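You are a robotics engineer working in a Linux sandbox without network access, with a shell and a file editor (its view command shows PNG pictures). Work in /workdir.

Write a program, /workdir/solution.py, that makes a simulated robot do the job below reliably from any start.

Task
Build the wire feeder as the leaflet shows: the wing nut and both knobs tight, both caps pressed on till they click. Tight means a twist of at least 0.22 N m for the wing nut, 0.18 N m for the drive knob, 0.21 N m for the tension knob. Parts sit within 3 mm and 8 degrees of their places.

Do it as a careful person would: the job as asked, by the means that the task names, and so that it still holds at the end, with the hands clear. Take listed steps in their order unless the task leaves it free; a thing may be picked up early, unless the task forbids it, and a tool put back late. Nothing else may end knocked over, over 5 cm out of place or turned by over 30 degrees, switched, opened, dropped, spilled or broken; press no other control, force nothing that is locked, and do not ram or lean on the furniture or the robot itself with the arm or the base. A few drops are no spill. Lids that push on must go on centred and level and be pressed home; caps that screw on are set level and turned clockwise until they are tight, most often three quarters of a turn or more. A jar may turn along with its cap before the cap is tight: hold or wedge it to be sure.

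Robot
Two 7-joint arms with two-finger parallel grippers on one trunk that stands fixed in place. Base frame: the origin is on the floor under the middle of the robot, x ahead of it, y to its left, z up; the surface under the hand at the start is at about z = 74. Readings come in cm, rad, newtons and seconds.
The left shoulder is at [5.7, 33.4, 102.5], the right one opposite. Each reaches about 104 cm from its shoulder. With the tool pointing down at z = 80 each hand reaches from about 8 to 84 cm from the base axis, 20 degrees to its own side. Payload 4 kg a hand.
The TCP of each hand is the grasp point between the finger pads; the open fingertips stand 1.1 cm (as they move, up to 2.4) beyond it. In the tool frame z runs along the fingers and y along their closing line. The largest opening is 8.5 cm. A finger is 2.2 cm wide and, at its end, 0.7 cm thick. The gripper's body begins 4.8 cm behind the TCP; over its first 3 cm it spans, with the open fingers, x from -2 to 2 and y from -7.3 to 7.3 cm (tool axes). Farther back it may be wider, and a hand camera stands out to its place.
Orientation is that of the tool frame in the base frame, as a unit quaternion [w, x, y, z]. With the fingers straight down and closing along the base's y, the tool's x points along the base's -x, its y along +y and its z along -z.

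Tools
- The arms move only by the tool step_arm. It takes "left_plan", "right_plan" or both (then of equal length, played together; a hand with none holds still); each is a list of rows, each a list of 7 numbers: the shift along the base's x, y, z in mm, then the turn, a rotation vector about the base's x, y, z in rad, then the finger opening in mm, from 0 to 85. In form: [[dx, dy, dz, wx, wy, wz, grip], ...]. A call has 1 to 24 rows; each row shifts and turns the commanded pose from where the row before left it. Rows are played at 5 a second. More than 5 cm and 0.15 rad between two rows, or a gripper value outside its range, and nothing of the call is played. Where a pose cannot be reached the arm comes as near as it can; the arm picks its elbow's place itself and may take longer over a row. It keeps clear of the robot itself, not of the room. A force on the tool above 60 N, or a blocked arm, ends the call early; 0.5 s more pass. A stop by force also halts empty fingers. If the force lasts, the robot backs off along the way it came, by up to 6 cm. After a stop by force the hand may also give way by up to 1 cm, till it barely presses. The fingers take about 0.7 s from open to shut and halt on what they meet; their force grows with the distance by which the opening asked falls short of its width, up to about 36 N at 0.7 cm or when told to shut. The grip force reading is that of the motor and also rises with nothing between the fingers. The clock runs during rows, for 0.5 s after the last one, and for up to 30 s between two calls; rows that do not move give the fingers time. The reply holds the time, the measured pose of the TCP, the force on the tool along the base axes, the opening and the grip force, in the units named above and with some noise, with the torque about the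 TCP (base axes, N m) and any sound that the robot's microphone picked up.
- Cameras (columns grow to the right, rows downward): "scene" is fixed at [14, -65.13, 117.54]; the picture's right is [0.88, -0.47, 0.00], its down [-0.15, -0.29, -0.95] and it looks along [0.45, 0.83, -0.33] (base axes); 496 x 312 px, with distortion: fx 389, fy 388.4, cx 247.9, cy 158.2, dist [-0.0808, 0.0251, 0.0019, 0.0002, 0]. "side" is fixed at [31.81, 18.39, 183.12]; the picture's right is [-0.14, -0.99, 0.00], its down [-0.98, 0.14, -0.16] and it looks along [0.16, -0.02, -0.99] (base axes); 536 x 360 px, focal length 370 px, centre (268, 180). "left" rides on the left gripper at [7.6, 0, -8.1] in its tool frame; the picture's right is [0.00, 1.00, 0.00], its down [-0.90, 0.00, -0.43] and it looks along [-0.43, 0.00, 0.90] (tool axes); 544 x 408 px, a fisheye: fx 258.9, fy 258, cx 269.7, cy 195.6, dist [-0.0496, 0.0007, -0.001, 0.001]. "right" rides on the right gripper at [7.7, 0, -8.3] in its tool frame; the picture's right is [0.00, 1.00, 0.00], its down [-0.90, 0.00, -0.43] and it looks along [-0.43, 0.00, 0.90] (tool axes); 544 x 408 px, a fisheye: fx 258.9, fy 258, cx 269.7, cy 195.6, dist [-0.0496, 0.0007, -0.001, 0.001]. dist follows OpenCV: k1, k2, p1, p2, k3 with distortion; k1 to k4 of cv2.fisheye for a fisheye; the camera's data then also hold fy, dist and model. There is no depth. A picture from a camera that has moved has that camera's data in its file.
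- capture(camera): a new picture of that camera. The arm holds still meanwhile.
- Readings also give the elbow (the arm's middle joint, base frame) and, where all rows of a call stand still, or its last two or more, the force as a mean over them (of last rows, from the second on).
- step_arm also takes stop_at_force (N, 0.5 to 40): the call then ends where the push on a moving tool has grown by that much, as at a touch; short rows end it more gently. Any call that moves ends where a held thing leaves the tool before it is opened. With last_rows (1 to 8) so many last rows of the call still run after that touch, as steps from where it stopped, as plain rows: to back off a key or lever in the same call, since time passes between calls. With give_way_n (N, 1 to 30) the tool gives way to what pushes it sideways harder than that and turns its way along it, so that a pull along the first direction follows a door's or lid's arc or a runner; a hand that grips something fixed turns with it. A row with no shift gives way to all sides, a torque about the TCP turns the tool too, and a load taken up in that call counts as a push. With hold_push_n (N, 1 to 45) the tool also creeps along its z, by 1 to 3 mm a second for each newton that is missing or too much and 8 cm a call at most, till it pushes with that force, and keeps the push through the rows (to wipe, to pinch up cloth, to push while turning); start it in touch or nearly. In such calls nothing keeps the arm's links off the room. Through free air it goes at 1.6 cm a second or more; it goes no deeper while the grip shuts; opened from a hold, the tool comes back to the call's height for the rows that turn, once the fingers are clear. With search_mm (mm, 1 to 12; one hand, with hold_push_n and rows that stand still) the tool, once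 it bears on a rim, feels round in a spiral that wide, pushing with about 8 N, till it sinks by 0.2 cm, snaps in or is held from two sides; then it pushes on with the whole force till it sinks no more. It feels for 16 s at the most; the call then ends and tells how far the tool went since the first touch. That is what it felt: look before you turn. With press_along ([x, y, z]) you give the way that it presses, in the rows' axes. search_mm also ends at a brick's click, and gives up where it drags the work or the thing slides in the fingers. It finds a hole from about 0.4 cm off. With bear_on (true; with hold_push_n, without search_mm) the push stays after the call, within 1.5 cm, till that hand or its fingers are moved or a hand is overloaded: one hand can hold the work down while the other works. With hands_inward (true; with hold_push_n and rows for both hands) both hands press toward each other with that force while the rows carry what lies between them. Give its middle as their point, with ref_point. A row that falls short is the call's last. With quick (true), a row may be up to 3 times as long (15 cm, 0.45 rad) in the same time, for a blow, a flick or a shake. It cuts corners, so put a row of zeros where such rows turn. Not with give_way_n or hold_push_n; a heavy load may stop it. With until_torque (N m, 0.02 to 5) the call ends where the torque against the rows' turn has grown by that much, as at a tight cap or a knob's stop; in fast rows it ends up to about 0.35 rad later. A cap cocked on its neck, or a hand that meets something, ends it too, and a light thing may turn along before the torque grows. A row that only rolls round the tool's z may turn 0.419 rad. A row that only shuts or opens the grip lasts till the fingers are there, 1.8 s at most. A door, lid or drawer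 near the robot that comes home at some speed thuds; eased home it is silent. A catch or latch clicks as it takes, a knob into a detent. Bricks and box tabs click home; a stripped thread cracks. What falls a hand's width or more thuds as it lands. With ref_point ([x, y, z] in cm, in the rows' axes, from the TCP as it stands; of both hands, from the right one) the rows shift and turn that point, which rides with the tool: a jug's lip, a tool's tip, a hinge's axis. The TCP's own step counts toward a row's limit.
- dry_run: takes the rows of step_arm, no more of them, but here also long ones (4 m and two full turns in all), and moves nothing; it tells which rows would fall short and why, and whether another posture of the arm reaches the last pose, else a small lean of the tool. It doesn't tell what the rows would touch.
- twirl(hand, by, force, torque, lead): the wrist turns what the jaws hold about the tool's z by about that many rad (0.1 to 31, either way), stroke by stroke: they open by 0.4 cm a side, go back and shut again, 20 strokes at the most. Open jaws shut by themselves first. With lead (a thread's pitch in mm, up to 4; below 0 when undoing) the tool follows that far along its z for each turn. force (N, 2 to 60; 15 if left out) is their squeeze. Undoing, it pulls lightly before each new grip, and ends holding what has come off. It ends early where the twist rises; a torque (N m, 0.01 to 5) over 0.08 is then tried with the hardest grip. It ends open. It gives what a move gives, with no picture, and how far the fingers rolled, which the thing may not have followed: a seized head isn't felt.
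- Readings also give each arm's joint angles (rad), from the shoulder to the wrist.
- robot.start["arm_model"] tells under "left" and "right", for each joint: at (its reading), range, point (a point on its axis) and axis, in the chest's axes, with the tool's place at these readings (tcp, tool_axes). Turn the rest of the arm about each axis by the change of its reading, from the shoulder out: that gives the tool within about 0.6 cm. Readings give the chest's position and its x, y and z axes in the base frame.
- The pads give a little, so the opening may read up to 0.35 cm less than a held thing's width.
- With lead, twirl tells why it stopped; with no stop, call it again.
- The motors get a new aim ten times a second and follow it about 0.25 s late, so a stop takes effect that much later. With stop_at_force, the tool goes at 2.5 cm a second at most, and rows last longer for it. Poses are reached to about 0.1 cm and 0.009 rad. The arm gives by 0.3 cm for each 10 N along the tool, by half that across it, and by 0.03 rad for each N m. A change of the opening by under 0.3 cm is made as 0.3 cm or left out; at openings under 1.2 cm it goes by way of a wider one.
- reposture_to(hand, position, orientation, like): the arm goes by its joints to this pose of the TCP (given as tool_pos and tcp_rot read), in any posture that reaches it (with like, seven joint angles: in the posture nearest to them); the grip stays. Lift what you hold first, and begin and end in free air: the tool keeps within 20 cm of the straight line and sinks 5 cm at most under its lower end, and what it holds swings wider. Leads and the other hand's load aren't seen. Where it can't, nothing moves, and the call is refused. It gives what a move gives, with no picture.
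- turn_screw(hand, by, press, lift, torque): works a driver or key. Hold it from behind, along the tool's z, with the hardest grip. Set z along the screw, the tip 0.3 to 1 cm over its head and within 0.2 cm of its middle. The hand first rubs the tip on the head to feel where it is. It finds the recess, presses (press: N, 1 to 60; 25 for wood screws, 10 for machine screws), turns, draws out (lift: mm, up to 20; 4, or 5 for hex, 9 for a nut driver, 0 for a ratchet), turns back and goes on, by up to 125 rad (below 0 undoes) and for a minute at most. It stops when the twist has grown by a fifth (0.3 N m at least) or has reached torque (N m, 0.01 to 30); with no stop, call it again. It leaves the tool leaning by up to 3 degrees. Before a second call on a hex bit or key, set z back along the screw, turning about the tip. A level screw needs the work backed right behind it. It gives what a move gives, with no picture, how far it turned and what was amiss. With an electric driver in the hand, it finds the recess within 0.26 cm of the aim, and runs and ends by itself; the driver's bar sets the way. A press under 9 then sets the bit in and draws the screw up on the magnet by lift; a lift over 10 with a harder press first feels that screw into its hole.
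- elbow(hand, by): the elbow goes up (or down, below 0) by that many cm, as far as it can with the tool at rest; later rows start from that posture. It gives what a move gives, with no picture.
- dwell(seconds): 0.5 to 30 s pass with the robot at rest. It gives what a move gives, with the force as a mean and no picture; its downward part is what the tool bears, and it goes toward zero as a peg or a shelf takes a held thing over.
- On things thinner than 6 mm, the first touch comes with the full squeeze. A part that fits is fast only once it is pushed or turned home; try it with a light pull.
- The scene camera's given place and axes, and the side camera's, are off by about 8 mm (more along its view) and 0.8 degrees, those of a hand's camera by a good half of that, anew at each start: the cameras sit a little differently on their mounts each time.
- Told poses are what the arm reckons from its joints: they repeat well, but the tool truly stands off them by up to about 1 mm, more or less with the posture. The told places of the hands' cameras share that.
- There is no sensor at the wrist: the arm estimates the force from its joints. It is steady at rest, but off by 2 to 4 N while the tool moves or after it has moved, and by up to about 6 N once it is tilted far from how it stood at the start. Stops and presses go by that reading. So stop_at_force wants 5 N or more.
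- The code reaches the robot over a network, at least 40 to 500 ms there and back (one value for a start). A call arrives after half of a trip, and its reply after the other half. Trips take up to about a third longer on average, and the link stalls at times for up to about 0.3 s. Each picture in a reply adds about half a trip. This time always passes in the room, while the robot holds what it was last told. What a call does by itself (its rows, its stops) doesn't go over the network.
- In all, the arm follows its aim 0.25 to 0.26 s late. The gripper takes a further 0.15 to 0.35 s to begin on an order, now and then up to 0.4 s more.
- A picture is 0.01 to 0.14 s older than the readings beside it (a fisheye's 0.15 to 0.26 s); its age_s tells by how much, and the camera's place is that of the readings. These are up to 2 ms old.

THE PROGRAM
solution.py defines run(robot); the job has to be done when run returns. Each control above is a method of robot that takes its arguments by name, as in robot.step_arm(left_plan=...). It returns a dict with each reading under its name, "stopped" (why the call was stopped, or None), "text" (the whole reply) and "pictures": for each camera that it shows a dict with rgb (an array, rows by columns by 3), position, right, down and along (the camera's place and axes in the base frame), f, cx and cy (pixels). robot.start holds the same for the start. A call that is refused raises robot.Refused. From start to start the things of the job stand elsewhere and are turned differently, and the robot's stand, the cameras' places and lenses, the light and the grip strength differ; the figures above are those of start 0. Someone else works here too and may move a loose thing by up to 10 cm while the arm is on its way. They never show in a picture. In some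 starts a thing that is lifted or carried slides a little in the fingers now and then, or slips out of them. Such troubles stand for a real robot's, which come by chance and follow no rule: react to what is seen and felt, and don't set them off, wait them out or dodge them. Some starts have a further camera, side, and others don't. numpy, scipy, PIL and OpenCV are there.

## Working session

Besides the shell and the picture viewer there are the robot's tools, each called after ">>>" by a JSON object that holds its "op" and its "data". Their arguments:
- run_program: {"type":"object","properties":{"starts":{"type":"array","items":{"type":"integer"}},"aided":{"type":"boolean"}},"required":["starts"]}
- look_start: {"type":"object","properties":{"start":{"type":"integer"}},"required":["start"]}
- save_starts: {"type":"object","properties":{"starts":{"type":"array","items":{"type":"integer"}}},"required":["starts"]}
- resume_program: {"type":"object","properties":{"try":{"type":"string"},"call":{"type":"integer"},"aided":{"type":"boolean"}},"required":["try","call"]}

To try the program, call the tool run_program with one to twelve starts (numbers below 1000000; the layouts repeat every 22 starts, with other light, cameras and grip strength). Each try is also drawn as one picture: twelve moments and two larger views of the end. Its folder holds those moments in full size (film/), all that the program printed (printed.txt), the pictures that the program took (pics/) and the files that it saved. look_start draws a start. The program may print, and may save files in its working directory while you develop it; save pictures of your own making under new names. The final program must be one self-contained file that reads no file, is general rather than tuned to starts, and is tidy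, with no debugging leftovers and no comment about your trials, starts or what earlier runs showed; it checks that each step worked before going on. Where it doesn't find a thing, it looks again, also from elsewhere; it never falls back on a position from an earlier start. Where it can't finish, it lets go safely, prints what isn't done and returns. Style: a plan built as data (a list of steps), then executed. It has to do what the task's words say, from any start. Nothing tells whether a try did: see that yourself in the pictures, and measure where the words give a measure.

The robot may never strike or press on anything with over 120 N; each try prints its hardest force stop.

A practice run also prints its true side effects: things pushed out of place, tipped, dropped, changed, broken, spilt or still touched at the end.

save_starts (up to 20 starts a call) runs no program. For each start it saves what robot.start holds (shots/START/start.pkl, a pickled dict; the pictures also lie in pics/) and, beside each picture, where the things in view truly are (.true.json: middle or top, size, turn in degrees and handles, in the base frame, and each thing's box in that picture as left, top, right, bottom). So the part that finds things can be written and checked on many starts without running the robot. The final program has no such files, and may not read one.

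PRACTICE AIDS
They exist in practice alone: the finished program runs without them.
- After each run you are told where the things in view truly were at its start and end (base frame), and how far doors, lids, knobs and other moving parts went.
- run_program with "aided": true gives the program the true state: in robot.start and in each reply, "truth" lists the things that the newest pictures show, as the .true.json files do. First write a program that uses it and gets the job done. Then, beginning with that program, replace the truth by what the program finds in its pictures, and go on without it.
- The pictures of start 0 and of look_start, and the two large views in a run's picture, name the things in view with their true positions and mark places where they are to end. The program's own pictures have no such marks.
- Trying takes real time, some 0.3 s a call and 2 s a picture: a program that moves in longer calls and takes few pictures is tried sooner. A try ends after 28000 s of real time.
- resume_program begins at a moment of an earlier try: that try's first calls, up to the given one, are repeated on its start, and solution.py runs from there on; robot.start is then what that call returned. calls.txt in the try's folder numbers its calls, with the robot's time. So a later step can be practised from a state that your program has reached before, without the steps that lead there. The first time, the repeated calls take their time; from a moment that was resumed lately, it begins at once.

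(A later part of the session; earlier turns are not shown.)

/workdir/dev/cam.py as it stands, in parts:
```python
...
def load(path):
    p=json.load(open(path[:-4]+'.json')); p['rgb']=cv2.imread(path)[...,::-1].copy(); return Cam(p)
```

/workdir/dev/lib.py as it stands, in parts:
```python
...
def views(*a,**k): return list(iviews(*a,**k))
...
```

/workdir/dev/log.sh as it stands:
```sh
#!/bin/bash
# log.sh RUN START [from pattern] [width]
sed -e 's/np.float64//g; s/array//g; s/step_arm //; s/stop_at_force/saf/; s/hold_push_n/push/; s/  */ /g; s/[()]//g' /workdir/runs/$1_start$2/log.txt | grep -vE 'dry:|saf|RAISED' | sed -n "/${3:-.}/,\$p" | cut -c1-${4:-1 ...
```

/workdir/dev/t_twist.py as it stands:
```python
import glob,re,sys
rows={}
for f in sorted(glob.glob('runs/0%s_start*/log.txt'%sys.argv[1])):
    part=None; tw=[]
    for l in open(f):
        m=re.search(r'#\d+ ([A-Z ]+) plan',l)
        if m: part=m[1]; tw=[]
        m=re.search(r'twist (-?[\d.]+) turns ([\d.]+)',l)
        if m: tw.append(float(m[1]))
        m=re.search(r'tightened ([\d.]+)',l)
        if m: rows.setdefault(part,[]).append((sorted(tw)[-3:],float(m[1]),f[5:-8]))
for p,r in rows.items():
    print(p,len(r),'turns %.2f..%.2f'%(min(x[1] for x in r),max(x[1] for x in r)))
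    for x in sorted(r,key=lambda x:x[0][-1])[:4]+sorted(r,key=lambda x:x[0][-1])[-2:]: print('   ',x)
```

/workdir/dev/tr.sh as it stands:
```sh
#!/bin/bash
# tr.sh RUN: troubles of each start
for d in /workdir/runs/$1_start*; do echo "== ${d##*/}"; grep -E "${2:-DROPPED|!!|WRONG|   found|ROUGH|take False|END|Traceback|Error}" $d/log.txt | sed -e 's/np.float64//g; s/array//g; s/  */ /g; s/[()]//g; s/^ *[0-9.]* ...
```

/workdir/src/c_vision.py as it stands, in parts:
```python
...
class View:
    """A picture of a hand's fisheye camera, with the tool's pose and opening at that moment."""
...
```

>>> {"op": "run_program", "data": {"starts": [607,762,755,754,484,500,444,747,511,449,702,752], "aided": true}}

```text
start 607: the program ran to its end; ended at 1516 s after 908 calls; force stops 0; side effects: none; picture: runs/062_start607/film.png
truly, at the start (base frame, cm): brake disc middle [71.7, 28.8, 74.5], turned 97.0 degrees; small wire spool middle [38.4, 27.4, 76.9], turned -2.0 degrees; spool washer middle [69.1, -2.5, 74.5], turned -171.0 degrees; brake spring middle [48.6, 20.0, 75.0], turned -17.0 degrees; inlet guide middle [54.2, -19.6, 75.3], turned 66.0 degrees; outlet guide middle [43.3, -9.2, 75.3], turned 72.0 degrees; shaft spacer middle [73.8, -9.4, 74.5], turned -3.0 degrees; drive roll middle [58.2, -26.0, 74.6], turned -149.0 degrees; pressure arm middle [69.7, -21.2, 75.5], turned -76.0 degrees; pressure roller middle [60.9, -33.3, 74.6], turned 9.0 degrees; wing nut middle [64.0, 17.6, 74.8], turned 112.0 degrees; drive knob middle [70.8, 5.2, 75.4], turned -88.0 degrees; roller cap middle [80.8, -19.0, 74.7], turned -24.0 degrees; pivot cap middle [46.7, -20.4, 74.8], turned 61.0 degrees; tension knob middle [79.1, 4.8, 75.5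], turned -53.0 degrees; short tube middle [54.3, -38.7, 75.2], turned 0.0 degrees
truly, at the end (base frame, cm): brake disc middle [57.1, 6.6, 79.3], turned 47.0 degrees; small wire spool middle [57.1, 6.5, 82.7], turned -23.0 degrees; spool washer middle [57.0, 6.4, 86.1], turned -168.0 degrees; brake spring middle [57.0, 6.6, 87.6], turned -15.0 degrees; inlet guide middle [57.1, -3.1, 80.1], turned -90.0 degrees; outlet guide middle [57.0, -13.1, 80.1], turned -90.0 degrees; shaft spacer middle [55.5, -8.0, 79.3], turned 10.0 degrees; drive roll middle [55.5, -8.0, 80.4], turned -94.0 degrees; pressure arm middle [60.3, -8.1, 80.3], turned -90.0 degrees; pressure roller middle [58.6, -8.0, 80.4], turned -67.0 degrees; wing nut middle [57.0, 6.5, 89.6], turned -103.0 degrees; drive knob middle [55.5, -8.0, 82.4], turned -146.0 degrees; roller cap middle [58.7, -8.0, 81.8], turned -23.0 degrees; pivot cap middle [61.8, -3.8, 80.6], turned 45.0 degrees; tension knob middle [61.9, -12.5, 81.3], turned -132.0 degrees; magnet middle [47.5, 42.0, 75.7], turned -90.0 degrees
the fingers did not find the brake disc
the drive roll slipped out of the fingers

start 762: the program ran to its end; ended at 1300 s after 795 calls; force stops 0; side effects: none; picture: runs/062_start762/film.png
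truly, at the start (base frame, cm): brake disc middle [74.3, 25.8, 74.5], turned 120.0 degrees; small wire spool middle [37.4, 16.4, 76.9], turned -82.0 degrees; spool washer middle [51.3, 13.0, 74.5], turned -26.0 degrees; brake spring middle [46.0, -12.4, 75.0], turned 27.0 degrees; inlet guide middle [68.0, -11.3, 75.3], turned -66.0 degrees; outlet guide middle [43.8, -34.8, 75.3], turned -45.0 degrees; shaft spacer middle [78.5, -3.5, 74.5], turned 49.0 degrees; drive roll middle [63.2, -30.2, 74.6], turned -177.0 degrees; pressure arm middle [71.7, 15.6, 75.5], turned -39.0 degrees; pressure roller middle [42.7, -26.2, 74.6], turned -33.0 degrees; wing nut middle [43.8, -7.4, 74.8], turned -72.0 degrees; drive knob middle [55.4, -36.0, 75.4], turned 145.0 degrees; roller cap middle [70.7, -29.4, 74.7], turned 0.0 degrees; pivot cap middle [68.9, -19.6, 74.8], turned -38.0 degrees; tension knob middle [83.8, -31.2, 75.5], turned -60.0 degrees; short tube middle [54.3, -43.7, 75.2], turned 0.0 degrees
truly, at the end (base frame, cm): brake disc middle [57.1, 1.5, 79.3], turned 40.0 degrees; small wire spool middle [57.0, 1.5, 82.7], turned -106.0 degrees; spool washer middle [57.1, 1.5, 86.1], turned 17.0 degrees; brake spring middle [56.9, 1.4, 87.5], turned 27.0 degrees; inlet guide middle [57.1, -8.1, 80.1], turned -90.0 degrees; outlet guide middle [57.1, -18.1, 80.1], turned -90.0 degrees; shaft spacer middle [55.5, -13.0, 79.3], turned 107.0 degrees; drive roll middle [55.5, -13.0, 80.4], turned 176.0 degrees; pressure arm middle [60.3, -13.1, 80.3], turned -90.0 degrees; pressure roller middle [58.6, -13.0, 80.4], turned -62.0 degrees; wing nut middle [57.0, 1.5, 89.6], turned 63.0 degrees; drive knob middle [55.5, -13.0, 82.4], turned 83.0 degrees; roller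 cap middle [58.7, -13.0, 81.8], turned -30.0 degrees; pivot cap middle [61.8, -8.8, 80.6], turned -37.0 degrees; tension knob middle [61.8, -17.5, 81.3], turned -89.0 degrees; magnet middle [47.5, 37.0, 75.7], turned -90.0 degrees

start 755: the program ran to its end; ended at 1498 s after 860 calls; force stops 0; side effects: none; picture: runs/062_start755/film.png
truly, at the start (base frame, cm): brake disc middle [72.5, 20.4, 74.5], turned -172.0 degrees; small wire spool middle [61.2, 27.3, 76.9], turned 22.0 degrees; spool washer middle [43.3, 33.6, 74.5], turned 157.0 degrees; brake spring middle [72.6, 29.9, 75.0], turned 26.0 degrees; inlet guide middle [72.1, -15.4, 75.3], turned 164.0 degrees; outlet guide middle [53.6, -21.1, 75.3], turned -132.0 degrees; shaft spacer middle [61.7, -28.0, 74.5], turned -152.0 degrees; drive roll middle [35.7, -16.6, 74.6], turned -167.0 degrees; pressure arm middle [73.1, -1.1, 75.5], turned -140.0 degrees; pressure roller middle [40.3, -2.2, 74.6], turned -157.0 degrees; wing nut middle [77.7, 7.9, 74.8], turned 10.0 degrees; drive knob middle [71.6, -28.6, 75.4], turned 147.0 degrees; roller cap middle [69.6, -23.4, 74.7], turned -19.0 degrees; pivot cap middle [63.4, -14.7, 74.8], turned 16.0 degrees; tension knob middle [71.4, 11.9, 75.5], turned -109.0 degrees; short tube middle [54.3, -33.7, 75.2], turned 0.0 degrees
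truly, at the end (base frame, cm): brake disc middle [57.0, 11.6, 79.3], turned 131.0 degrees; small wire spool middle [57.0, 11.6, 82.7], turned 0.0 degrees; spool washer middle [57.0, 11.6, 86.1], turned 144.0 degrees; brake spring middle [56.9, 11.6, 87.5], turned 27.0 degrees; inlet guide middle [56.9, 1.9, 80.1], turned -90.0 degrees; outlet guide middle [57.0, -8.1, 80.1], turned -90.0 degrees; shaft spacer middle [55.4, -3.0, 79.3], turned 175.0 degrees; drive roll middle [55.4, -3.0, 80.4], turned -94.0 degrees; pressure arm middle [60.2, -3.1, 80.3], turned -90.0 degrees; pressure roller middle [58.5, -3.0, 80.4], turned 173.0 degrees; wing nut middle [57.0, 11.5, 89.6], turned -115.0 degrees; drive knob middle [55.4, -3.0, 82.4], turned 78.0 degrees; roller cap middle [58.6, -2.9, 81.9], turned -49.0 degrees; pivot cap middle [61.8, 1.2, 80.6], turned -14.0 degrees; tension knob middle [61.8, -7.5, 81.3], turned -145.0 degrees; magnet middle [47.5, 47.0, 75.7], turned -90.0 degrees
the brake disc slipped out of the fingers

start 754: the program ran to its end; ended at 1530 s after 921 calls; force stops 0; side effects: none; picture: runs/062_start754/film.png
truly, at the start (base frame, cm): brake disc middle [54.3, 35.7, 74.5], turned 113.0 degrees; small wire spool middle [61.0, 25.4, 76.9], turned -82.0 degrees; spool washer middle [74.3, 21.3, 74.5], turned -31.0 degrees; brake spring middle [73.8, 30.2, 75.0], turned 51.0 degrees; inlet guide middle [41.8, 0.2, 75.3], turned -144.0 degrees; outlet guide middle [61.0, -26.9, 75.3], turned 109.0 degrees; shaft spacer middle [74.8, -9.1, 74.5], turned 8.0 degrees; drive roll middle [82.3, -27.2, 74.6], turned 15.0 degrees; pressure arm middle [73.9, 4.2, 75.5], turned -51.0 degrees; pressure roller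 middle [45.5, -27.3, 74.6], turned -105.0 degrees; wing nut middle [51.5, 26.3, 74.8], turned -164.0 degrees; drive knob middle [45.8, 11.3, 75.4], turned -111.0 degrees; roller cap middle [50.7, -22.1, 74.7], turned -152.0 degrees; pivot cap middle [65.8, -22.0, 74.8], turned 66.0 degrees; tension knob middle [70.4, -28.1, 75.5], turned -44.0 degrees; feeder base middle [57.0, 4.0, 82.0], turned -90.0 degrees
truly, at the end (base frame, cm): brake disc middle [57.0, 11.4, 79.3], turned 12.0 degrees; small wire spool middle [57.1, 11.5, 82.7], turned -122.0 degrees; spool washer middle [57.0, 11.4, 86.1], turned -45.0 degrees; brake spring middle [57.0, 11.4, 87.5], turned 52.0 degrees; inlet guide middle [57.0, 1.9, 80.1], turned -90.0 degrees; outlet guide middle [57.0, -8.1, 80.1], turned -90.0 degrees; shaft spacer middle [55.5, -3.0, 79.3], turned 66.0 degrees; drive roll middle [55.5, -3.0, 80.4], turned 86.0 degrees; pressure arm middle [60.3, -3.2, 80.3], turned -90.0 degrees; pressure roller middle [58.6, -3.1, 80.4], turned -135.0 degrees; wing nut middle [57.0, 11.5, 89.6], turned 54.0 degrees; drive knob middle [55.5, -3.0, 82.4], turned 159.0 degrees; roller cap middle [58.6, -3.0, 81.8], turned 178.0 degrees; pivot cap middle [61.8, 1.2, 80.6], turned 51.0 degrees; tension knob middle [61.8, -7.5, 81.3], turned -80.0 degrees; magnet middle [47.5, 47.0, 75.7], turned -90.0 degrees
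the spool slipped out of the fingers

start 484: the program ran to its end; ended at 1734 s after 909 calls; force stops 0; side effects: none; picture: runs/062_start484/film.png
truly, at the start (base frame, cm): brake disc middle [40.3, 30.3, 74.5], turned -179.0 degrees; small wire spool middle [56.2, 44.1, 76.9], turned -16.0 degrees; spool washer middle [69.3, 25.9, 74.5], turned -46.0 degrees; brake spring middle [46.9, 13.7, 75.0], turned 3.0 degrees; inlet guide middle [67.0, -16.9, 75.3], turned -168.0 degrees; outlet guide middle [48.8, -5.3, 75.3], turned -91.0 degrees; shaft spacer middle [44.7, 5.2, 74.5], turned 1.0 degrees; drive roll middle [52.6, -12.9, 74.6], turned 166.0 degrees; pressure arm middle [75.1, 13.4, 75.5], turned 118.0 degrees; pressure roller middle [63.0, -10.1, 74.6], turned 114.0 degrees; wing nut middle [66.9, 37.9, 74.8], turned 132.0 degrees; drive knob middle [69.9, -10.5, 75.4], turned 75.0 degrees; roller cap middle [71.2, 1.2, 74.7], turned -7.0 degrees; pivot cap middle [34.8, -2.1, 74.8], turned -73.0 degrees; tension knob middle [78.2, -13.6, 75.5], turned 135.0 degrees; magnet middle [47.5, 57.0, 75.7], turned -90.0 degrees
truly, at the end (base frame, cm): brake disc middle [57.0, 21.6, 79.3], turned -154.0 degrees; small wire spool middle [56.9, 21.6, 82.7], turned 51.0 degrees; spool washer middle [57.0, 21.5, 86.1], turned -75.0 degrees; brake spring middle [56.9, 21.7, 87.6], turned -43.0 degrees; inlet guide middle [57.0, 11.9, 80.1], turned -90.0 degrees; outlet guide middle [57.0, 1.9, 80.1], turned -90.0 degrees; shaft spacer middle [55.4, 7.0, 79.3], turned -32.0 degrees; drive roll middle [55.4, 7.0, 80.4], turned 176.0 degrees; pressure arm middle [60.2, 6.9, 80.3], turned -90.0 degrees; pressure roller middle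 [58.5, 7.0, 80.4], turned 95.0 degrees; wing nut middle [57.0, 21.5, 89.6], turned 88.0 degrees; drive knob middle [55.4, 7.0, 82.4], turned 15.0 degrees; roller cap middle [58.6, 7.0, 81.8], turned 8.0 degrees; pivot cap middle [61.8, 11.2, 80.6], turned -58.0 degrees; tension knob middle [61.8, 2.5, 81.3], turned 111.0 degrees; magnet middle [47.5, 57.0, 75.7], turned -90.0 degrees
the spool slipped out of the fingers
the pressure roller slipped out of the fingers

start 500: the program ran to its end; ended at 1869 s after 973 calls; force stops 0; side effects: none; picture: runs/062_start500/film.png
truly, at the start (base frame, cm): brake disc middle [77.7, 29.2, 74.5], turned -24.0 degrees; small wire spool middle [52.8, 31.9, 76.9], turned 1.0 degrees; spool washer middle [86.4, 35.0, 74.5], turned -99.0 degrees; brake spring middle [67.0, 36.2, 75.0], turned -153.0 degrees; inlet guide middle [85.1, 3.0, 75.3], turned 12.0 degrees; outlet guide middle [43.4, -14.9, 75.3], turned 138.0 degrees; shaft spacer middle [74.8, -22.3, 74.5], turned 46.0 degrees; drive roll middle [44.4, -20.8, 74.6], turned -165.0 degrees; pressure arm middle [52.0, -1.2, 75.5], turned -72.0 degrees; pressure roller middle [61.0, -11.0, 74.6], turned 158.0 degrees; wing nut middle [87.2, 18.5, 74.8], turned 54.0 degrees; drive knob middle [52.8, 22.3, 75.4], turned 113.0 degrees; roller cap middle [48.7, 7.3, 74.7], turned -93.0 degrees; pivot cap middle [67.3, -11.6, 74.8], turned -133.0 degrees; tension knob middle [79.2, 12.9, 75.5], turned -107.0 degrees; short tube middle [64.3, -28.7, 75.2], turned 0.0 degrees
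truly, at the end (base frame, cm): brake disc middle [66.9, 16.5, 79.3], turned -12.0 degrees; small wire spool middle [67.0, 16.5, 82.7], turned -20.0 degrees; spool washer middle [66.9, 16.5, 86.1], turned -124.0 degrees; brake spring middle [66.9, 16.7, 87.6], turned -103.0 degrees; inlet guide middle [67.0, 6.9, 80.1], turned -90.0 degrees; outlet guide middle [67.0, -3.1, 80.1], turned -90.0 degrees; shaft spacer middle [65.4, 2.1, 79.3], turned 59.0 degrees; drive roll middle [65.4, 2.0, 80.4], turned -94.0 degrees; pressure arm middle [70.3, 1.9, 80.3], turned -90.0 degrees; pressure roller middle [68.6, 2.0, 80.4], turned 128.0 degrees; wing nut middle [67.0, 16.5, 89.6], turned -93.0 degrees; drive knob middle [65.4, 2.0, 82.4], turned -9.0 degrees; roller cap middle [68.6, 2.0, 81.9], turned -63.0 degrees; pivot cap middle [71.8, 6.2, 80.6], turned -120.0 degrees; tension knob middle [71.8, -2.5, 81.3], turned -172.0 degrees; magnet middle [57.5, 52.0, 75.7], turned -90.0 degrees
the wing nut is not where it was
no way to take the roller cap was found

start 444: the program ran to its end; ended at 1456 s after 901 calls; force stops 0; side effects: none; picture: runs/062_start444/film.png
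truly, at the start (base frame, cm): brake disc middle [83.9, 44.4, 74.5], turned 148.0 degrees; small wire spool middle [58.4, 40.2, 76.9], turned -67.0 degrees; spool washer middle [71.2, 35.9, 74.5], turned 108.0 degrees; brake spring middle [78.4, 22.7, 75.0], turned 40.0 degrees; inlet guide middle [39.9, -17.4, 75.3], turned -17.0 degrees; outlet guide middle [75.4, -15.0, 75.3], turned -19.0 degrees; shaft spacer middle [69.5, 22.5, 74.5], turned -31.0 degrees; drive roll middle [64.0, -9.0, 74.6], turned -30.0 degrees; pressure arm middle [69.7, 8.8, 75.5], turned -93.0 degrees; pressure roller middle [63.9, -20.3, 74.6], turned -171.0 degrees; wing nut middle [72.8, -0.6, 74.8], turned -85.0 degrees; drive knob middle [63.1, -3.5, 75.4], turned 117.0 degrees; roller cap middle [68.8, 29.6, 74.7], turned 92.0 degrees; pivot cap middle [46.4, -3.9, 74.8], turned -132.0 degrees; tension knob middle [44.2, 5.0, 75.5], turned 109.0 degrees; magnet middle [53.7, 57.0, 75.7], turned -90.0 degrees
truly, at the end (base frame, cm): brake disc middle [57.0, 21.6, 79.3], turned 82.0 degrees; small wire spool middle [57.1, 21.5, 82.7], turned -90.0 degrees; spool washer middle [56.9, 21.5, 86.1], turned 93.0 degrees; brake spring middle [56.9, 21.4, 87.5], turned 9.0 degrees; inlet guide middle [57.0, 11.9, 80.1], turned -90.0 degrees; outlet guide middle [57.0, 1.9, 80.1], turned -90.0 degrees; shaft spacer middle [55.5, 7.0, 79.3], turned -48.0 degrees; drive roll middle [55.5, 7.0, 80.4], turned -4.0 degrees; pressure arm middle [60.3, 6.8, 80.3], turned -90.0 degrees; pressure roller middle [58.6, 6.9, 80.4], turned 114.0 degrees; wing nut middle [57.0, 21.5, 89.6], turned 67.0 degrees; drive knob middle [55.5, 7.0, 82.4], turned 59.0 degrees; roller cap middle [58.6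, 7.0, 81.8], turned 129.0 degrees; pivot cap middle [61.8, 11.2, 80.6], turned -117.0 degrees; tension knob middle [61.8, 2.5, 81.3], turned 65.0 degrees; magnet middle [47.5, 57.0, 75.7], turned -90.0 degrees

start 747: the program ran to its end; ended at 1547 s after 871 calls; force stops 0; side effects: none; picture: runs/062_start747/film.png
truly, at the start (base frame, cm): brake disc middle [43.7, 31.3, 74.5], turned 46.0 degrees; small wire spool middle [60.5, 27.5, 76.9], turned -84.0 degrees; spool washer middle [70.7, 21.9, 74.5], turned 163.0 degrees; brake spring middle [72.5, 28.1, 75.0], turned 45.0 degrees; inlet guide middle [70.3, -15.9, 75.3], turned 79.0 degrees; outlet guide middle [45.4, -21.4, 75.3], turned 11.0 degrees; shaft spacer middle [72.0, -6.3, 74.5], turned 89.0 degrees; drive roll middle [78.2, -23.4, 74.6], turned -40.0 degrees; pressure arm middle [73.5, 3.4, 75.5], turned -99.0 degrees; pressure roller middle [36.3, -5.6, 74.6], turned -129.0 degrees; wing nut middle [80.7, 30.3, 74.8], turned -57.0 degrees; drive knob middle [66.7, -21.7, 75.4], turned 14.0 degrees; roller cap middle [56.1, -27.0, 74.7], turned -144.0 degrees; pivot cap middle [50.6, -20.0, 74.8], turned 97.0 degrees; tension knob middle [63.8, -15.9, 75.5], turned 168.0 degrees; feeder base middle [57.0, 4.0, 82.0], turned -90.0 degrees
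truly, at the end (base frame, cm): brake disc middle [57.0, 11.6, 79.3], turned 71.0 degrees; small wire spool middle [57.0, 11.5, 82.7], turned -107.0 degrees; spool washer middle [57.0, 11.5, 86.1], turned 148.0 degrees; brake spring middle [57.0, 11.7, 87.5], turned 29.0 degrees; inlet guide middle [57.0, 1.9, 80.1], turned -90.0 degrees; outlet guide middle [57.0, -8.1, 80.1], turned -91.0 degrees; shaft spacer middle [55.4, -3.0, 79.3], turned 101.0 degrees; drive roll middle [55.4, -3.0, 80.4], turned -4.0 degrees; pressure arm middle [60.2, -3.1, 80.3], turned -90.0 degrees; pressure roller middle [58.6, -3.0, 80.4], turned -173.0 degrees; wing nut middle [57.0, 11.5, 89.6], turned 65.0 degrees; drive knob middle [55.4, -3.0, 82.4], turned -62.0 degrees; roller cap middle [58.6, -3.0, 81.8], turned -175.0 degrees; pivot cap middle [61.8, 1.2, 80.7], turned 82.0 degrees; tension knob middle [61.8, -7.5, 81.3], turned 133.0 degrees; magnet middle [47.5, 47.0, 75.7], turned -90.0 degrees

start 511: the program ran to its end; ended at 1635 s after 898 calls; force stops 0; side effects: none; picture: runs/062_start511/film.png
truly, at the start (base frame, cm): brake disc middle [72.7, 24.5, 74.5], turned -165.0 degrees; small wire spool middle [42.9, 30.5, 76.9], turned 96.0 degrees; spool washer middle [58.7, 30.2, 74.5], turned -42.0 degrees; brake spring middle [75.2, 36.1, 75.0], turned -27.0 degrees; inlet guide middle [57.5, -12.5, 75.3], turned -38.0 degrees; outlet guide middle [50.0, -15.3, 75.3], turned -40.0 degrees; shaft spacer middle [73.1, -8.6, 74.5], turned 94.0 degrees; drive roll middle [55.3, -20.8, 74.6], turned 176.0 degrees; pressure arm middle [74.1, 9.9, 75.5], turned 65.0 degrees; pressure roller middle [41.8, -15.3, 74.6], turned 76.0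 degrees; wing nut middle [67.7, 31.1, 74.8], turned 26.0 degrees; drive knob middle [44.3, 12.6, 75.4], turned -20.0 degrees; roller cap middle [68.4, -6.7, 74.7], turned 78.0 degrees; pivot cap middle [63.3, -13.1, 74.8], turned 31.0 degrees; tension knob middle [79.6, -20.8, 75.5], turned 33.0 degrees; short tube middle [54.3, -28.7, 75.2], turned 0.0 degrees
truly, at the end (base frame, cm): brake disc middle [57.0, 16.5, 79.3], turned -125.0 degrees; small wire spool middle [57.0, 16.5, 82.7], turned 72.0 degrees; spool washer middle [56.9, 16.5, 86.1], turned -56.0 degrees; brake spring middle [57.0, 16.6, 87.6], turned -26.0 degrees; inlet guide middle [57.0, 6.9, 80.1], turned -90.0 degrees; outlet guide middle [57.0, -3.1, 80.1], turned -90.0 degrees; shaft spacer middle [55.4, 2.0, 79.3], turned 122.0 degrees; drive roll middle [55.4, 2.0, 80.4], turned 176.0 degrees; pressure arm middle [60.3, 1.9, 80.3], turned -90.0 degrees; pressure roller middle [58.6, 2.0, 80.4], turned 45.0 degrees; wing nut middle [57.0, 16.5, 89.6], turned 79.0 degrees; drive knob middle [55.4, 2.0, 82.4], turned -81.0 degrees; roller cap middle [58.6, 2.0, 81.9], turned 78.0 degrees; pivot cap middle [61.8, 6.2, 80.6], turned 15.0 degrees; tension knob middle [61.8, -2.5, 81.3], turned 8.0 degrees; magnet middle [47.5, 52.0, 75.7], turned -90.0 degrees
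the fingers did not find the brake disc

start 449: the program ran to its end; ended at 1450 s after 947 calls; force stops 0; side effects: none; picture: runs/062_start449/film.png
truly, at the start (base frame, cm): brake disc middle [73.3, 29.4, 74.5], turned -53.0 degrees; small wire spool middle [57.6, 25.1, 76.9], turned 98.0 degrees; spool washer middle [35.8, 11.2, 74.5], turned -100.0 degrees; brake spring middle [38.2, -5.0, 75.0], turned 147.0 degrees; inlet guide middle [79.1, -21.4, 75.3], turned -39.0 degrees; outlet guide middle [75.9, -12.4, 75.3], turned 176.0 degrees; shaft spacer middle [72.9, -23.8, 74.5], turned -54.0 degrees; drive roll middle [67.6, -24.8, 74.6], turned -49.0 degrees; pressure arm middle [72.7, -6.1, 75.5], turned -5.0 degrees; pressure roller middle [44.8, -23.6, 74.6], turned -66.0 degrees; wing nut middle [69.7, 4.7, 74.8], turned -164.0 degrees; drive knob middle [69.7, -35.2, 75.4], turned -126.0 degrees; roller cap middle [79.2, 10.8, 74.7], turned 147.0 degrees; pivot cap middle [55.3, -25.9, 74.8], turned 143.0 degrees; tension knob middle [60.4, -28.9, 75.5], turned 103.0 degrees; short tube middle [54.3, -38.7, 75.2], turned 0.0 degrees
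truly, at the end (base frame, cm): brake disc middle [57.0, 6.6, 79.3], turned -117.0 degrees; small wire spool middle [57.0, 6.5, 82.7], turned 76.0 degrees; spool washer middle [57.1, 6.6, 86.1], turned -112.0 degrees; brake spring middle [56.9, 6.7, 87.5], turned 149.0 degrees; inlet guide middle [57.0, -3.0, 80.1], turned -90.0 degrees; outlet guide middle [57.0, -13.1, 80.1], turned -90.0 degrees; shaft spacer middle [55.5, -8.0, 79.3], turned -42.0 degrees; drive roll middle [55.5, -8.0, 80.4], turned -4.0 degrees; pressure arm middle [60.3, -8.2, 80.3], turned -90.0 degrees; pressure roller middle [58.6, -8.1, 80.4], turned -95.0 degrees; wing nut middle [57.0, 6.5, 89.6], turned 71.0 degrees; drive knob middle [55.5, -8.0, 82.4], turned 174.0 degrees; roller cap middle [58.6, -8.0, 81.8], turned 145.0 degrees; pivot cap middle [61.8, -3.8, 80.6], turned 140.0 degrees; tension knob middle [61.8, -12.5, 81.3], turned 65.0 degrees; magnet middle [47.5, 42.0, 75.7], turned -90.0 degrees

start 702: the program ran to its end; ended at 1617 s after 874 calls; force stops 0; side effects: none; picture: runs/062_start702/film.png
truly, at the start (base frame, cm): brake disc middle [71.7, 30.0, 74.5], turned -95.0 degrees; small wire spool middle [51.2, 36.5, 76.9], turned 19.0 degrees; spool washer middle [63.0, 30.9, 74.5], turned -146.0 degrees; brake spring middle [54.9, 26.6, 75.0], turned -94.0 degrees; inlet guide middle [69.3, -12.8, 75.3], turned 44.0 degrees; outlet guide middle [70.4, -24.1, 75.3], turned 175.0 degrees; shaft spacer middle [61.9, -20.7, 74.5], turned 34.0 degrees; drive roll middle [44.2, 5.9, 74.6], turned -14.0 degrees; pressure arm middle [79.0, -1.5, 75.5], turned 124.0 degrees; pressure roller middle [57.0, -16.7, 74.6], turned 19.0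 degrees; wing nut middle [81.7, 22.6, 74.8], turned 102.0 degrees; drive knob middle [52.7, -10.1, 75.4], turned 120.0 degrees; roller cap middle [63.4, -13.4, 74.7], turned -97.0 degrees; pivot cap middle [82.2, -13.4, 74.8], turned -7.0 degrees; tension knob middle [46.9, -10.7, 75.5], turned 85.0 degrees; short tube middle [59.3, -28.7, 75.2], turned 0.0 degrees
truly, at the end (base frame, cm): brake disc middle [62.0, 16.5, 79.3], turned -84.0 degrees; small wire spool middle [62.1, 16.6, 82.7], turned -3.0 degrees; spool washer middle [62.0, 16.6, 86.1], turned -131.0 degrees; brake spring middle [62.0, 16.7, 87.5], turned -62.0 degrees; inlet guide middle [62.0, 6.9, 80.1], turned -90.0 degrees; outlet guide middle [62.0, -3.1, 80.1], turned -90.0 degrees; shaft spacer middle [60.4, 2.0, 79.3], turned 46.0 degrees; drive roll middle [60.5, 2.0, 80.4], turned -4.0 degrees; pressure arm middle [65.3, 1.9, 80.3], turned -90.0 degrees; pressure roller middle [63.6, 2.0, 80.4], turned -41.0 degrees; wing nut middle [62.0, 16.5, 89.6], turned -110.0 degrees; drive knob middle [60.5, 2.0, 82.4], turned 86.0 degrees; roller cap middle [63.6, 2.0, 81.8], turned -127.0 degrees; pivot cap middle [66.8, 6.2, 80.7], turned 8.0 degrees; tension knob middle [66.8, -2.5, 81.3], turned 45.0 degrees; magnet middle [52.5, 52.0, 75.7], turned -90.0 degrees
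the spool washer slipped out of the fingers

start 752: the program ran to its end; ended at 1405 s after 884 calls; force stops 0; side effects: none; picture: runs/062_start752/film.png
truly, at the start (base frame, cm): brake disc middle [83.9, 44.4, 74.5], turned 148.0 degrees; small wire spool middle [58.5, 40.2, 76.9], turned -67.0 degrees; spool washer middle [71.2, 35.9, 74.5], turned 108.0 degrees; brake spring middle [78.4, 22.7, 75.0], turned 40.0 degrees; inlet guide middle [39.9, -17.4, 75.3], turned -17.0 degrees; outlet guide middle [75.4, -15.1, 75.3], turned -19.0 degrees; shaft spacer middle [69.5, 22.5, 74.5], turned -31.0 degrees; drive roll middle [64.0, -9.1, 74.6], turned -30.0 degrees; pressure arm middle [69.7, 8.8, 75.5], turned -93.0 degrees; pressure roller middle [63.9, -20.4, 74.6], turned -171.0 degrees; wing nut middle [72.8, -0.7, 74.8], turned -85.0 degrees; drive knob middle [63.1, -3.5, 75.4], turned 117.0 degrees; roller cap middle [68.8, 29.6, 74.7], turned 92.0 degrees; pivot cap middle [46.4, -3.9, 74.8], turned -132.0 degrees; tension knob middle [44.2, 5.0, 75.5], turned 109.0 degrees; feeder base middle [57.0, 14.0, 82.0], turned -90.0 degrees
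truly, at the end (base frame, cm): brake disc middle [57.1, 21.5, 79.3], turned 83.0 degrees; small wire spool middle [57.1, 21.5, 82.7], turned -88.0 degrees; spool washer middle [57.1, 21.5, 86.1], turned 97.0 degrees; brake spring middle [57.1, 21.6, 87.6], turned 13.0 degrees; inlet guide middle [57.0, 11.9, 80.1], turned -90.0 degrees; outlet guide middle [57.1, 1.9, 80.1], turned -90.0 degrees; shaft spacer middle [55.5, 7.0, 79.3], turned -48.0 degrees; drive roll middle [55.5, 7.0, 80.4], turned -4.0 degrees; pressure arm middle [60.3, 6.9, 80.3], turned -90.0 degrees; pressure roller middle [58.6, 7.0, 80.4], turned 113.0 degrees; wing nut middle [57.0, 21.5, 89.6], turned -99.0 degrees; drive knob middle [55.5, 7.0, 82.4], turned 80.0 degrees; roller cap middle [58.7, 7.0, 81.9], turned 138.0 degrees; pivot cap middle [61.8, 11.2, 80.6], turned -116.0 degrees; tension knob middle [61.9, 2.5, 81.3], turned 40.0 degrees; short tube middle [54.3, -29.3, 75.2], turned 0.0 degrees
```

```bash
cd /workdir; dev/tr.sh 062 '!!|WRONG|Traceback|END' 260; for d in runs/062_start*; do echo -n "$d: "; grep -o "heard: .*" $d/all.txt | cut -c1-40 | sort | uniq -c | tr '\n' ';'; echo; done; python3 dev/t_twist.py 62
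```

```text
== 062_start444
#901 END cpu 46
== 062_start449
#947 END cpu 45
== 062_start484
#86 !! the spool slipped out of the fingers
#659 !! the pressure roller slipped out of the fingers
#909 END cpu 69
== 062_start500
#156 !! the wing nut is not where it was
#690 !! no way to take the roller cap was found
#973 END cpu 148
== 062_start511
#62 !! the fingers did not find the brake disc
#898 END cpu 65
== 062_start607
#62 !! the fingers did not find the brake disc
#459 !! the drive roll slipped out of the fingers
#908 END cpu 67
== 062_start702
#104 !! the spool washer slipped out of the fingers
#874 END cpu 72
== 062_start747
#871 END cpu 47
== 062_start752
#884 END cpu 44
== 062_start754
#83 !! the spool slipped out of the fingers
#921 END cpu 64
== 062_start755
#71 !! the brake disc slipped out of the fingers
#860 END cpu 60
== 062_start762
#795 END cpu 43
runs/062_start444:       2 heard: snap;
runs/062_start449:       2 heard: snap;
runs/062_start484:       2 heard: snap;
runs/062_start500:       2 heard: snap;
runs/062_start511:       2 heard: snap;
runs/062_start607:       2 heard: snap;      1 heard: thud stopped in row 7 (right hand;
runs/062_start702:       2 heard: snap;
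runs/062_start747:       2 heard: snap;
runs/062_start752:       2 heard: snap;
runs/062_start754:       2 heard: snap;
runs/062_start755:       1 heard: snap;      1 heard: snap stopped in row 2 (right hand;
runs/062_start762:       1 heard: snap;      1 heard: snap stopped in row 2 (right hand;
WING NUT 12 turns 6.41..6.50
    ([0.36, 0.36, 0.4], 6.45, '062_start752')
    ([0.32, 0.34, 0.44], 6.49, '062_start484')
    ([0.32, 0.38, 0.44], 6.41, '062_start500')
    ([0.37, 0.41, 0.47], 6.48, '062_start511')
    ([0.55, 0.61, 0.65], 6.5, '062_start444')
    ([0.49, 0.57, 0.65], 6.47, '062_start762')
DRIVE KNOB 12 turns 6.08..7.19
    ([0.25, 0.26, 0.29], 6.33, '062_start500')
    ([0.26, 0.29, 0.33], 6.59, '062_start607')
    ([0.31, 0.33, 0.36], 6.25, '062_start484')
    ([0.34, 0.36, 0.36], 6.2, '062_start752')
    ([0.41, 0.44, 0.48], 6.3, '062_start762')
    ([0.37, 0.48, 0.57], 7.19, '062_start754')
TENSION KNOB 12 turns 6.16..6.90
    ([0.33, 0.52, 0.56], 6.41, '062_start500')
    ([0.53, 0.56, 0.57], 6.31, '062_start755')
    ([0.43, 0.56, 0.58], 6.56, '062_start747')
    ([0.33, 0.44, 0.58], 6.9, '062_start752')
    ([0.59, 0.71, 0.84], 6.33, '062_start754')
    ([0.59, 0.66, 0.86], 6.23, '062_start702')
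```

```bash
cd /workdir; dev/log.sh 062 500 'PIVOT CAP' 220 | head -70
```

```text
1255.6 #650 PIVOT CAP plan 0.3s right final cost 7.0 [ 67. -11.56 76.75 -165. -10. ] [ 71.61 6.09 82.62 -149.92 -10. ] 
1261.9 #653 locate 0s True 0.61 [ 67.32 -11.57 74.78] 0 -0 TRUE [67.3, -11.6, 74.8] yaw -133.0 tilt 0
1270.2 #659 held 0.61 [-0.01, 0.03, -0. ], [ 67.32, -11.59, 74.78], -0.0 TRUE [67.3, -11.6, 74.8] yaw -134.0 tilt 0
1270.2 #659 take True w 1.95
1279.2 #663 held 0.79 [0.04, 0.03, 0.01], [71.78, 6.22, 82.12], 15.2 TRUE [71.8, 6.2, 82.1] yaw -118.0 tilt 0
1280.6 #664 aim plate [ 0.1 -0.06 0. -0.03] [ 71.66 6.05 82.58 -149.98 -9.93] at [-0.03 -0.06 1.18 0.01 0.16] part [71.9 6.1 81.82]
1285.5 #665 inserted [-0.1 0.03 0.06 0.01 0.16]
1308.1 #675 on_pin 0.62 [71.88, 6.25, 80.75], -90 [-0.01 0.07 0. -0.02] TRUE [71.8, 6.2, 80.7] yaw -120.0 tilt 0
1315.6 #680 {'push': 15, 'press_along': [0, 0, -1]} [71.63, 6.34, 83.87] F [-4.0, 1.4, 13.6] Tz 0.04 w 0.0 heard: snap
1323.1 #685 pressed left [ 71.61 6.32 89. 165.12 -9.95]
1323.1 #686 on_pin 0.61 [71.87, 6.22, 80.9 ], -90 [-0.01 0.01 0. -0.04] TRUE [71.8, 6.2, 80.6] yaw -120.0 tilt 0
1323.1 #687 ROLLER CAP plan 0.5s left final cost 6.8 [ 48.89 7.3 76.6 135. 0. ] [ 68.58 2.02 83.68 165.03 0. ] 
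1329.2 #690 locate 0s True 0.34 [48.7 7.31 74.7 ] 0 -0 TRUE [48.7, 7.3, 74.7] yaw -93.0 tilt 0
1329.2 #690 take False w 3.0
1329.2 #690 !! no way to take the roller cap was found
1398.2 #722 sight 12 views 2s missing [] 
1398.2 #722 survey 3.9s [66.93 9.04 78.77] -89.97248597182453 missing []
1398.2 #722 found roller cap 1 False [48.74, 7.27, 74.7 ], 0 TRUE [48.7, 7.3, 74.7] yaw -93.0 tilt 0
1409.2 #725 ROLLER CAP plan 0.5s left final cost 7.7 [ 48.74 7.27 76.6 120. 0. ] [ 68.48 2.04 83.68 195.03 0. ] 
1416.2 #728 locate 0s True 0.62 [48.7 7.33 74.7 ] 0 -0 TRUE [48.7, 7.3, 74.7] yaw -93.0 tilt 0
1416.2 #728 take False w 3.09
1416.2 #729 ROLLER CAP plan 0.3s left final cost 8.6 [ 48.7 7.33 76.6 165. 0. ] [ 68.48 2.04 83.68 195.03 0. ] 
1419.9 #731 locate 0s True 0.79 [48.69 7.33 74.7 ] 0 -0 TRUE [48.7, 7.3, 74.7] yaw -93.0 tilt 0
1427.5 #736 held 0.82 [-0.03, 0.07, 0. ], [48.65, 7.27, 74.7 ], 0.0 TRUE [48.7, 7.3, 74.7] yaw -93.0 tilt 0
1427.5 #736 take True w 1.68
1434.6 #740 held 0.76 [-0.07, -0.08, 0. ], [68.38, 2.09, 83.14], 29.9 TRUE [68.5, 2.1, 83.2] yaw -63.0 tilt 0
1436.8 #741 aim plate [0.05 0.04 0. 0.12] [ 68.59 2.08 83.65 195.22 0.34] at [-0.03 -0.03 1.15 0.18 0.23] part [68.51 2.05 82.92]
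1441.2 #742 inserted [ 0.02 -0.08 0.07 0.18 0.13]
1446.8 #746 on_pin 0.89 [68.46, 1.95, 81.87], -90 [-0.04 -0.11 0. -0.11] TRUE [68.6, 2.0, 81.9] yaw -63.0 tilt 0
1453.8 #750 {'push': 15} [68.46, 1.95, 84.95] F [-4.0, 1.6, 14.6] Tz 0.01 w 0.0 
1461.0 #755 pressed left [ 68.45 1.94 89.78 179.66 0. ]
1461.0 #756 on_pin 0.88 [68.53, 2.05, 81.87], -90 [0.05 0.04 0. 0.01] TRUE [68.6, 2.0, 81.9] yaw -63.0 tilt 0
1461.0 #757 TENSION KNOB plan 0.1s left final cost 4.7 [ 78.99 13.05 77.92 165. -10. ] [ 71.6 -2.35 84.44 150.04 -10. ] 
1468.2 #760 locate 0s True 0.8 [79.27 12.94 75.5 ] 0 -0 TRUE [79.2, 12.9, 75.5] yaw -107.0 tilt 0
1476.1 #765 held 0.79 [-0.02, -0.02, -0. ], [79.25, 12.97, 75.5 ], 0.0 TRUE [79.3, 13.0, 75.5] yaw -107.0 tilt 0
1476.1 #765 take True w 3.21
1487.4 #770 held 0.81 [0.1 , 0.01, 0.02], [71.86, -2.47, 83.4 ], -14.9 TRUE [71.8, -2.4, 83.4] yaw -122.0 tilt 1
1488.9 #771 aim plate [ 0.08 -0.06 0. 0.12] [ 71.69 -2.32 84.42 150.36 -9.88] at [ 0.06 0.05 1.07 -0.01 0.05] part [71.98 -2.45 83.09]
1493.8 #774 {'push': 8, 'press_along': [0, 0, -1]} [71.75, -2.3, 85.09] F [-1.5, 0.8, 6.8] Tz 0.01 w 3.21 
1497.7 #775 {'push': 8, 'press_along': [0, 0, -1], 'search_mm': 4} [71.54, -2.33, 84.42] F [2.0, -0.5, -1.3] Tz -0.02 w 3.21 STOP the left tool went since the first touch: [-0.22, -0.04, -0.65] stopped in row 2 left hand
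1498.7 #776 inserted [-0.14 -0.01 -0. -0.03 -0.22]
1502.5 #778 turnings ['right', -10, np.int64-230, np.int64-80, 'left', -10, np.int64100, np.int64200]
1518.2 #783 on_pin 0.81 [71.85, -2.43, 81.92], -90 [ 0.01 0.08 0. -0.13] TRUE [71.8, -2.5, 82.0] yaw -122.0 tilt 0
1530.6 #788 {'until_torque': 0.45} [71.61, -2.3, 84.43] F [-3.4, -4.1, 0.7] Tz 0.16 w 3.12 
1545.2 #793 {'until_torque': 0.45} [71.59, -2.26, 84.35] F [-5.3, -3.9, 1.1] Tz 0.18 w 3.12 
1560.1 #798 {'until_torque': 0.45} [71.56, -2.27, 84.3] F [-1.6, -0.6, -1.0] Tz 0.09 w 3.12 
1574.3 #803 {'until_torque': 0.45} [71.59, -2.28, 84.26] F [-5.7, -4.0, 0.8] Tz 0.09 w 3.12 
1589.8 #809 {'until_torque': 0.45} [71.66, -2.35, 84.17] F [-2.9, -4.7, -0.1] Tz 0.17 w 3.09 
1603.9 #814 {'until_torque': 0.45} [71.62, -2.29, 84.13] F [-6.3, -4.8, 0.6] Tz 0.12 w 3.09 
1618.5 #819 {'until_torque': 0.45} [71.61, -2.28, 84.14] F [-2.3, -2.1, 0.8] Tz 0.04 w 3.09 
1636.6 #824 {'until_torque': 0.45} [71.61, -2.28, 84.02] F [-2.7, -1.7, 0.5] Tz 0.18 w 3.09 
1650.8 #829 {'until_torque': 0.45} [71.64, -2.3, 84.06] F [-1.8, -3.1, 1.6] Tz 0.14 w 3.09 
1664.3 #834 {'until_torque': 0.45} [71.64, -2.32, 83.94] F [-2.6, -2.5, 0.0] Tz 0.0 w 3.09 
1676.1 #839 {'until_torque': 0.45} [71.66, -2.68, 83.98] F [-0.4, -1.7, -0.1] Tz 0.08 w 3.09 STOP stopped in row 6 right hand: the torque grew by the amount asked; the commanded pose is now the measured one
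1707.8 #865 creep -80 to -230 False 3.12 0 4 -1 2 7 17 12 2 21 21 20 5 3 9 13 2 8 0 10 -2 5 -1
1709.6 #867 twist 0.00 turns 4.67 [71.8, -2.5, 81.5], -7.0
1723.5 #871 {'until_torque': 0.45} [71.62, -2.25, 83.77] F [-6.1, -4.5, 0.9] Tz 0.09 w 3.12 
1759.3 #897 creep -80 to -230 False 3.09 3 2 2 7 15 11 22 6 9 8 13 -5 7 1 0 11 3 9 13 6 2 12
1761.5 #899 twist 0.11 turns 5.51 [71.8, -2.5, 81.4], 54.0
1795.5 #924 creep -80 to -230 False 3.09 0 4 -7 9 7 20 5 10 5 3 0 1 6 3 1 7 8 6 8 7 7 12
1796.8 #926 twist 0.05 turns 5.92 [71.8, -2.5, 81.3], -95.0
1829.8 #949 creep -80 to -216 True 3.09 -2 10 -2 11 5 23 10 28 24 25 18 20 12 10 18 33 24 26 26 39
1831.9 #951 twist 0.33 turns 6.30 [71.8, -2.5, 81.3], -172.0
1843.6 #957 creep -80 to -100 True 3.12 21 21 49
1845.8 #959 twist 0.52 turns 6.35 [71.8, -2.5, 81.3], -172.0
1854.3 #965 creep -80 to -99 True 3.12 25 18 57
1855.8 #967 twist 0.56 turns 6.41 [71.8, -2.5, 81.3], -172.0
1858.2 #968 tightened 6.41 TRUE [71.8, -2.5, 81.3] yaw -172.0 tilt 0
1858.2 #969 on_pin 0.82 [71.82, -2.42, 81.17], -90 [-0.02 0.05 0. -0.07] TRUE [71.8, -2.5, 81.3] yaw -172.0 tilt 0
1868.5 #973 END cpu 148
```

```bash
cd /workdir; cat dev/lib.py; cat > /tmp/v.py <<'EOF'
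exec(open('dev/lib.py').read())
import pickle
V=pickle.load(open('runs/062_start500/views.pkl','rb'))
out=[]
for v in V:
    if v['n'] in (690,728,731,156):
        rgb=cv2.imdecode(v['png'],1)
        view=View(dict(v['cam'],rgb=rgb),v['tool'],v['width'],v['mount'])
        out.append(np.vstack([rgb[...,::-1], np.dstack([view.things*255]*3)]))
cv2.imwrite('/tmp/o.png',np.hstack(out)[:, :])
EOF
python3 /tmp/v.py
```

```text
import sys,pickle,glob,time,json
for f in sorted(glob.glob('/workdir/src/[a-y]_*.py')): exec(compile(open(f).read(),f,'exec'))
np.set_printoptions(precision=2,suppress=True,linewidth=170)
STARTS=(1,2,3,6,7,9,11,13,17,18)
def toolpose(r,s):
    T=shift(*r[s+'_tool_pos']); q=r[s+'_tcp_rot']; T[:3,:3]=Rotation.from_quat([*q[1:],q[0]]).as_matrix(); return T
def mkview(d,mount=np.zeros(6)): return View(d['pic'],toolpose(d['read'],d['side']),d['read'][d['side']+'_width'],mount)
def data(i): return pickle.load(open(f'/workdir/data/data{i}.pkl','rb'))
def tname(p): return 'small wire spool' if p.name=='spool' else p.name
def sheet(ims,w,f='/workdir/pics/sheet.png'):
    ims=list(ims); ims+=[ims[0]*0]*(-len(ims)%w)
    cv2.imwrite(f,np.vstack([np.hstack(ims[i:i+w]) for i in range(0,len(ims),w)]))
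def crop(v,X,half,n=160,pix=(),text=''):
    u=v.project(X); k=n/(2*half*v.scale(np.array(X)))
    M=np.array([[k,0,n/2-k*u[0]],[0,k,n/2-k*u[1]]])
    im=cv2.warpAffine(np.ascontiguousarray(v.rgb[...,::-1]),M,(n,n),flags=cv2.INTER_CUBIC)
    for P,col in zip(pix,((255,0,255),(0,255,255),(255,255,0))):
        for p in P: cv2.circle(im,tuple(np.round((M@[*p,1])*4).astype(int)),2,col,-1,cv2.LINE_AA,2)
    cv2.putText(im,text,(2,11),0,.38,(0,0,0),3); cv2.putText(im,text,(2,11),0,.38,(255,255,255),1)
    return im
def truepose(p,t):
    yaw=t['yaw']
    if p is WING_NUT and t['tilt']>45: R=turn(z=yaw+90)@turn(y=-90)
    elif p is WING_NUT: R=turn(z=yaw+90)
    else: R=turn(z=yaw)
    return shift(*t['centre'])@R@shift(*-p.shape.middle)
BYNAME={p.name:p for p in PARTS}
def views(*a,**k): return list(iviews(*a,**k))
def iviews(*runs,tag=None,part=None):
    for r in runs:
      for f in sorted(glob.glob(f'/workdir/runs/{r}*/views.pkl')):
        for d in pickle.load(open(f,'rb')):
            if tag and d['tag'] not in tag.split() or part and d['part']!=part: continue
            d['v']=View(dict(d['cam'],rgb=cv2.imdecode(d['png'],1)),d['tool'],d['width'],d['mount']); d['run']=f.split('/')[-2]
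            d['p']=BYNAME.get(d['part']); d['T']={t['name']:t for t in d['truth'] or ()}; d['t']=d['p'] and d['T'].get(tname(d['p'])); yield dict(d); del d['v']
OFF=np.array([.03,.1,0])

def middle_of(p,P): return p.middle(P)
def fake_hands():
    class R: start=data(1)[0]['read']|{'text':'','stopped':None}
    return [Hand(R,s) for s in('left','right')]
def mapimg(B):
    im=np.dstack([np.clip(128+B.gap*12,0,255)*(B.gap>0)+(B.gap<=0)*30]*3).astype(np.uint8)
    for sh,P in B.bodies():
        for s in sh.solids: cv2.polylines(im,[cv2.convexHull(B.cell_of(carried(P,s)))],True,(0,0,255))
    return np.ascontiguousarray(im[::-1,::-1][40:,40:-30])
def load_bench(d):
    B=Bench(); B.bare,B.gap,B.front,B.feeder=d['bare'],d['gap'].astype(np.float32),d['front'],d['feeder']
    B.loose={BYNAME[k]:v for k,v in d['loose'].items()}; B.fitted={BYNAME[k]:v for k,v in d['fitted'].items()}; return B
STEP={s.part.name:s for s in PLAN}
```

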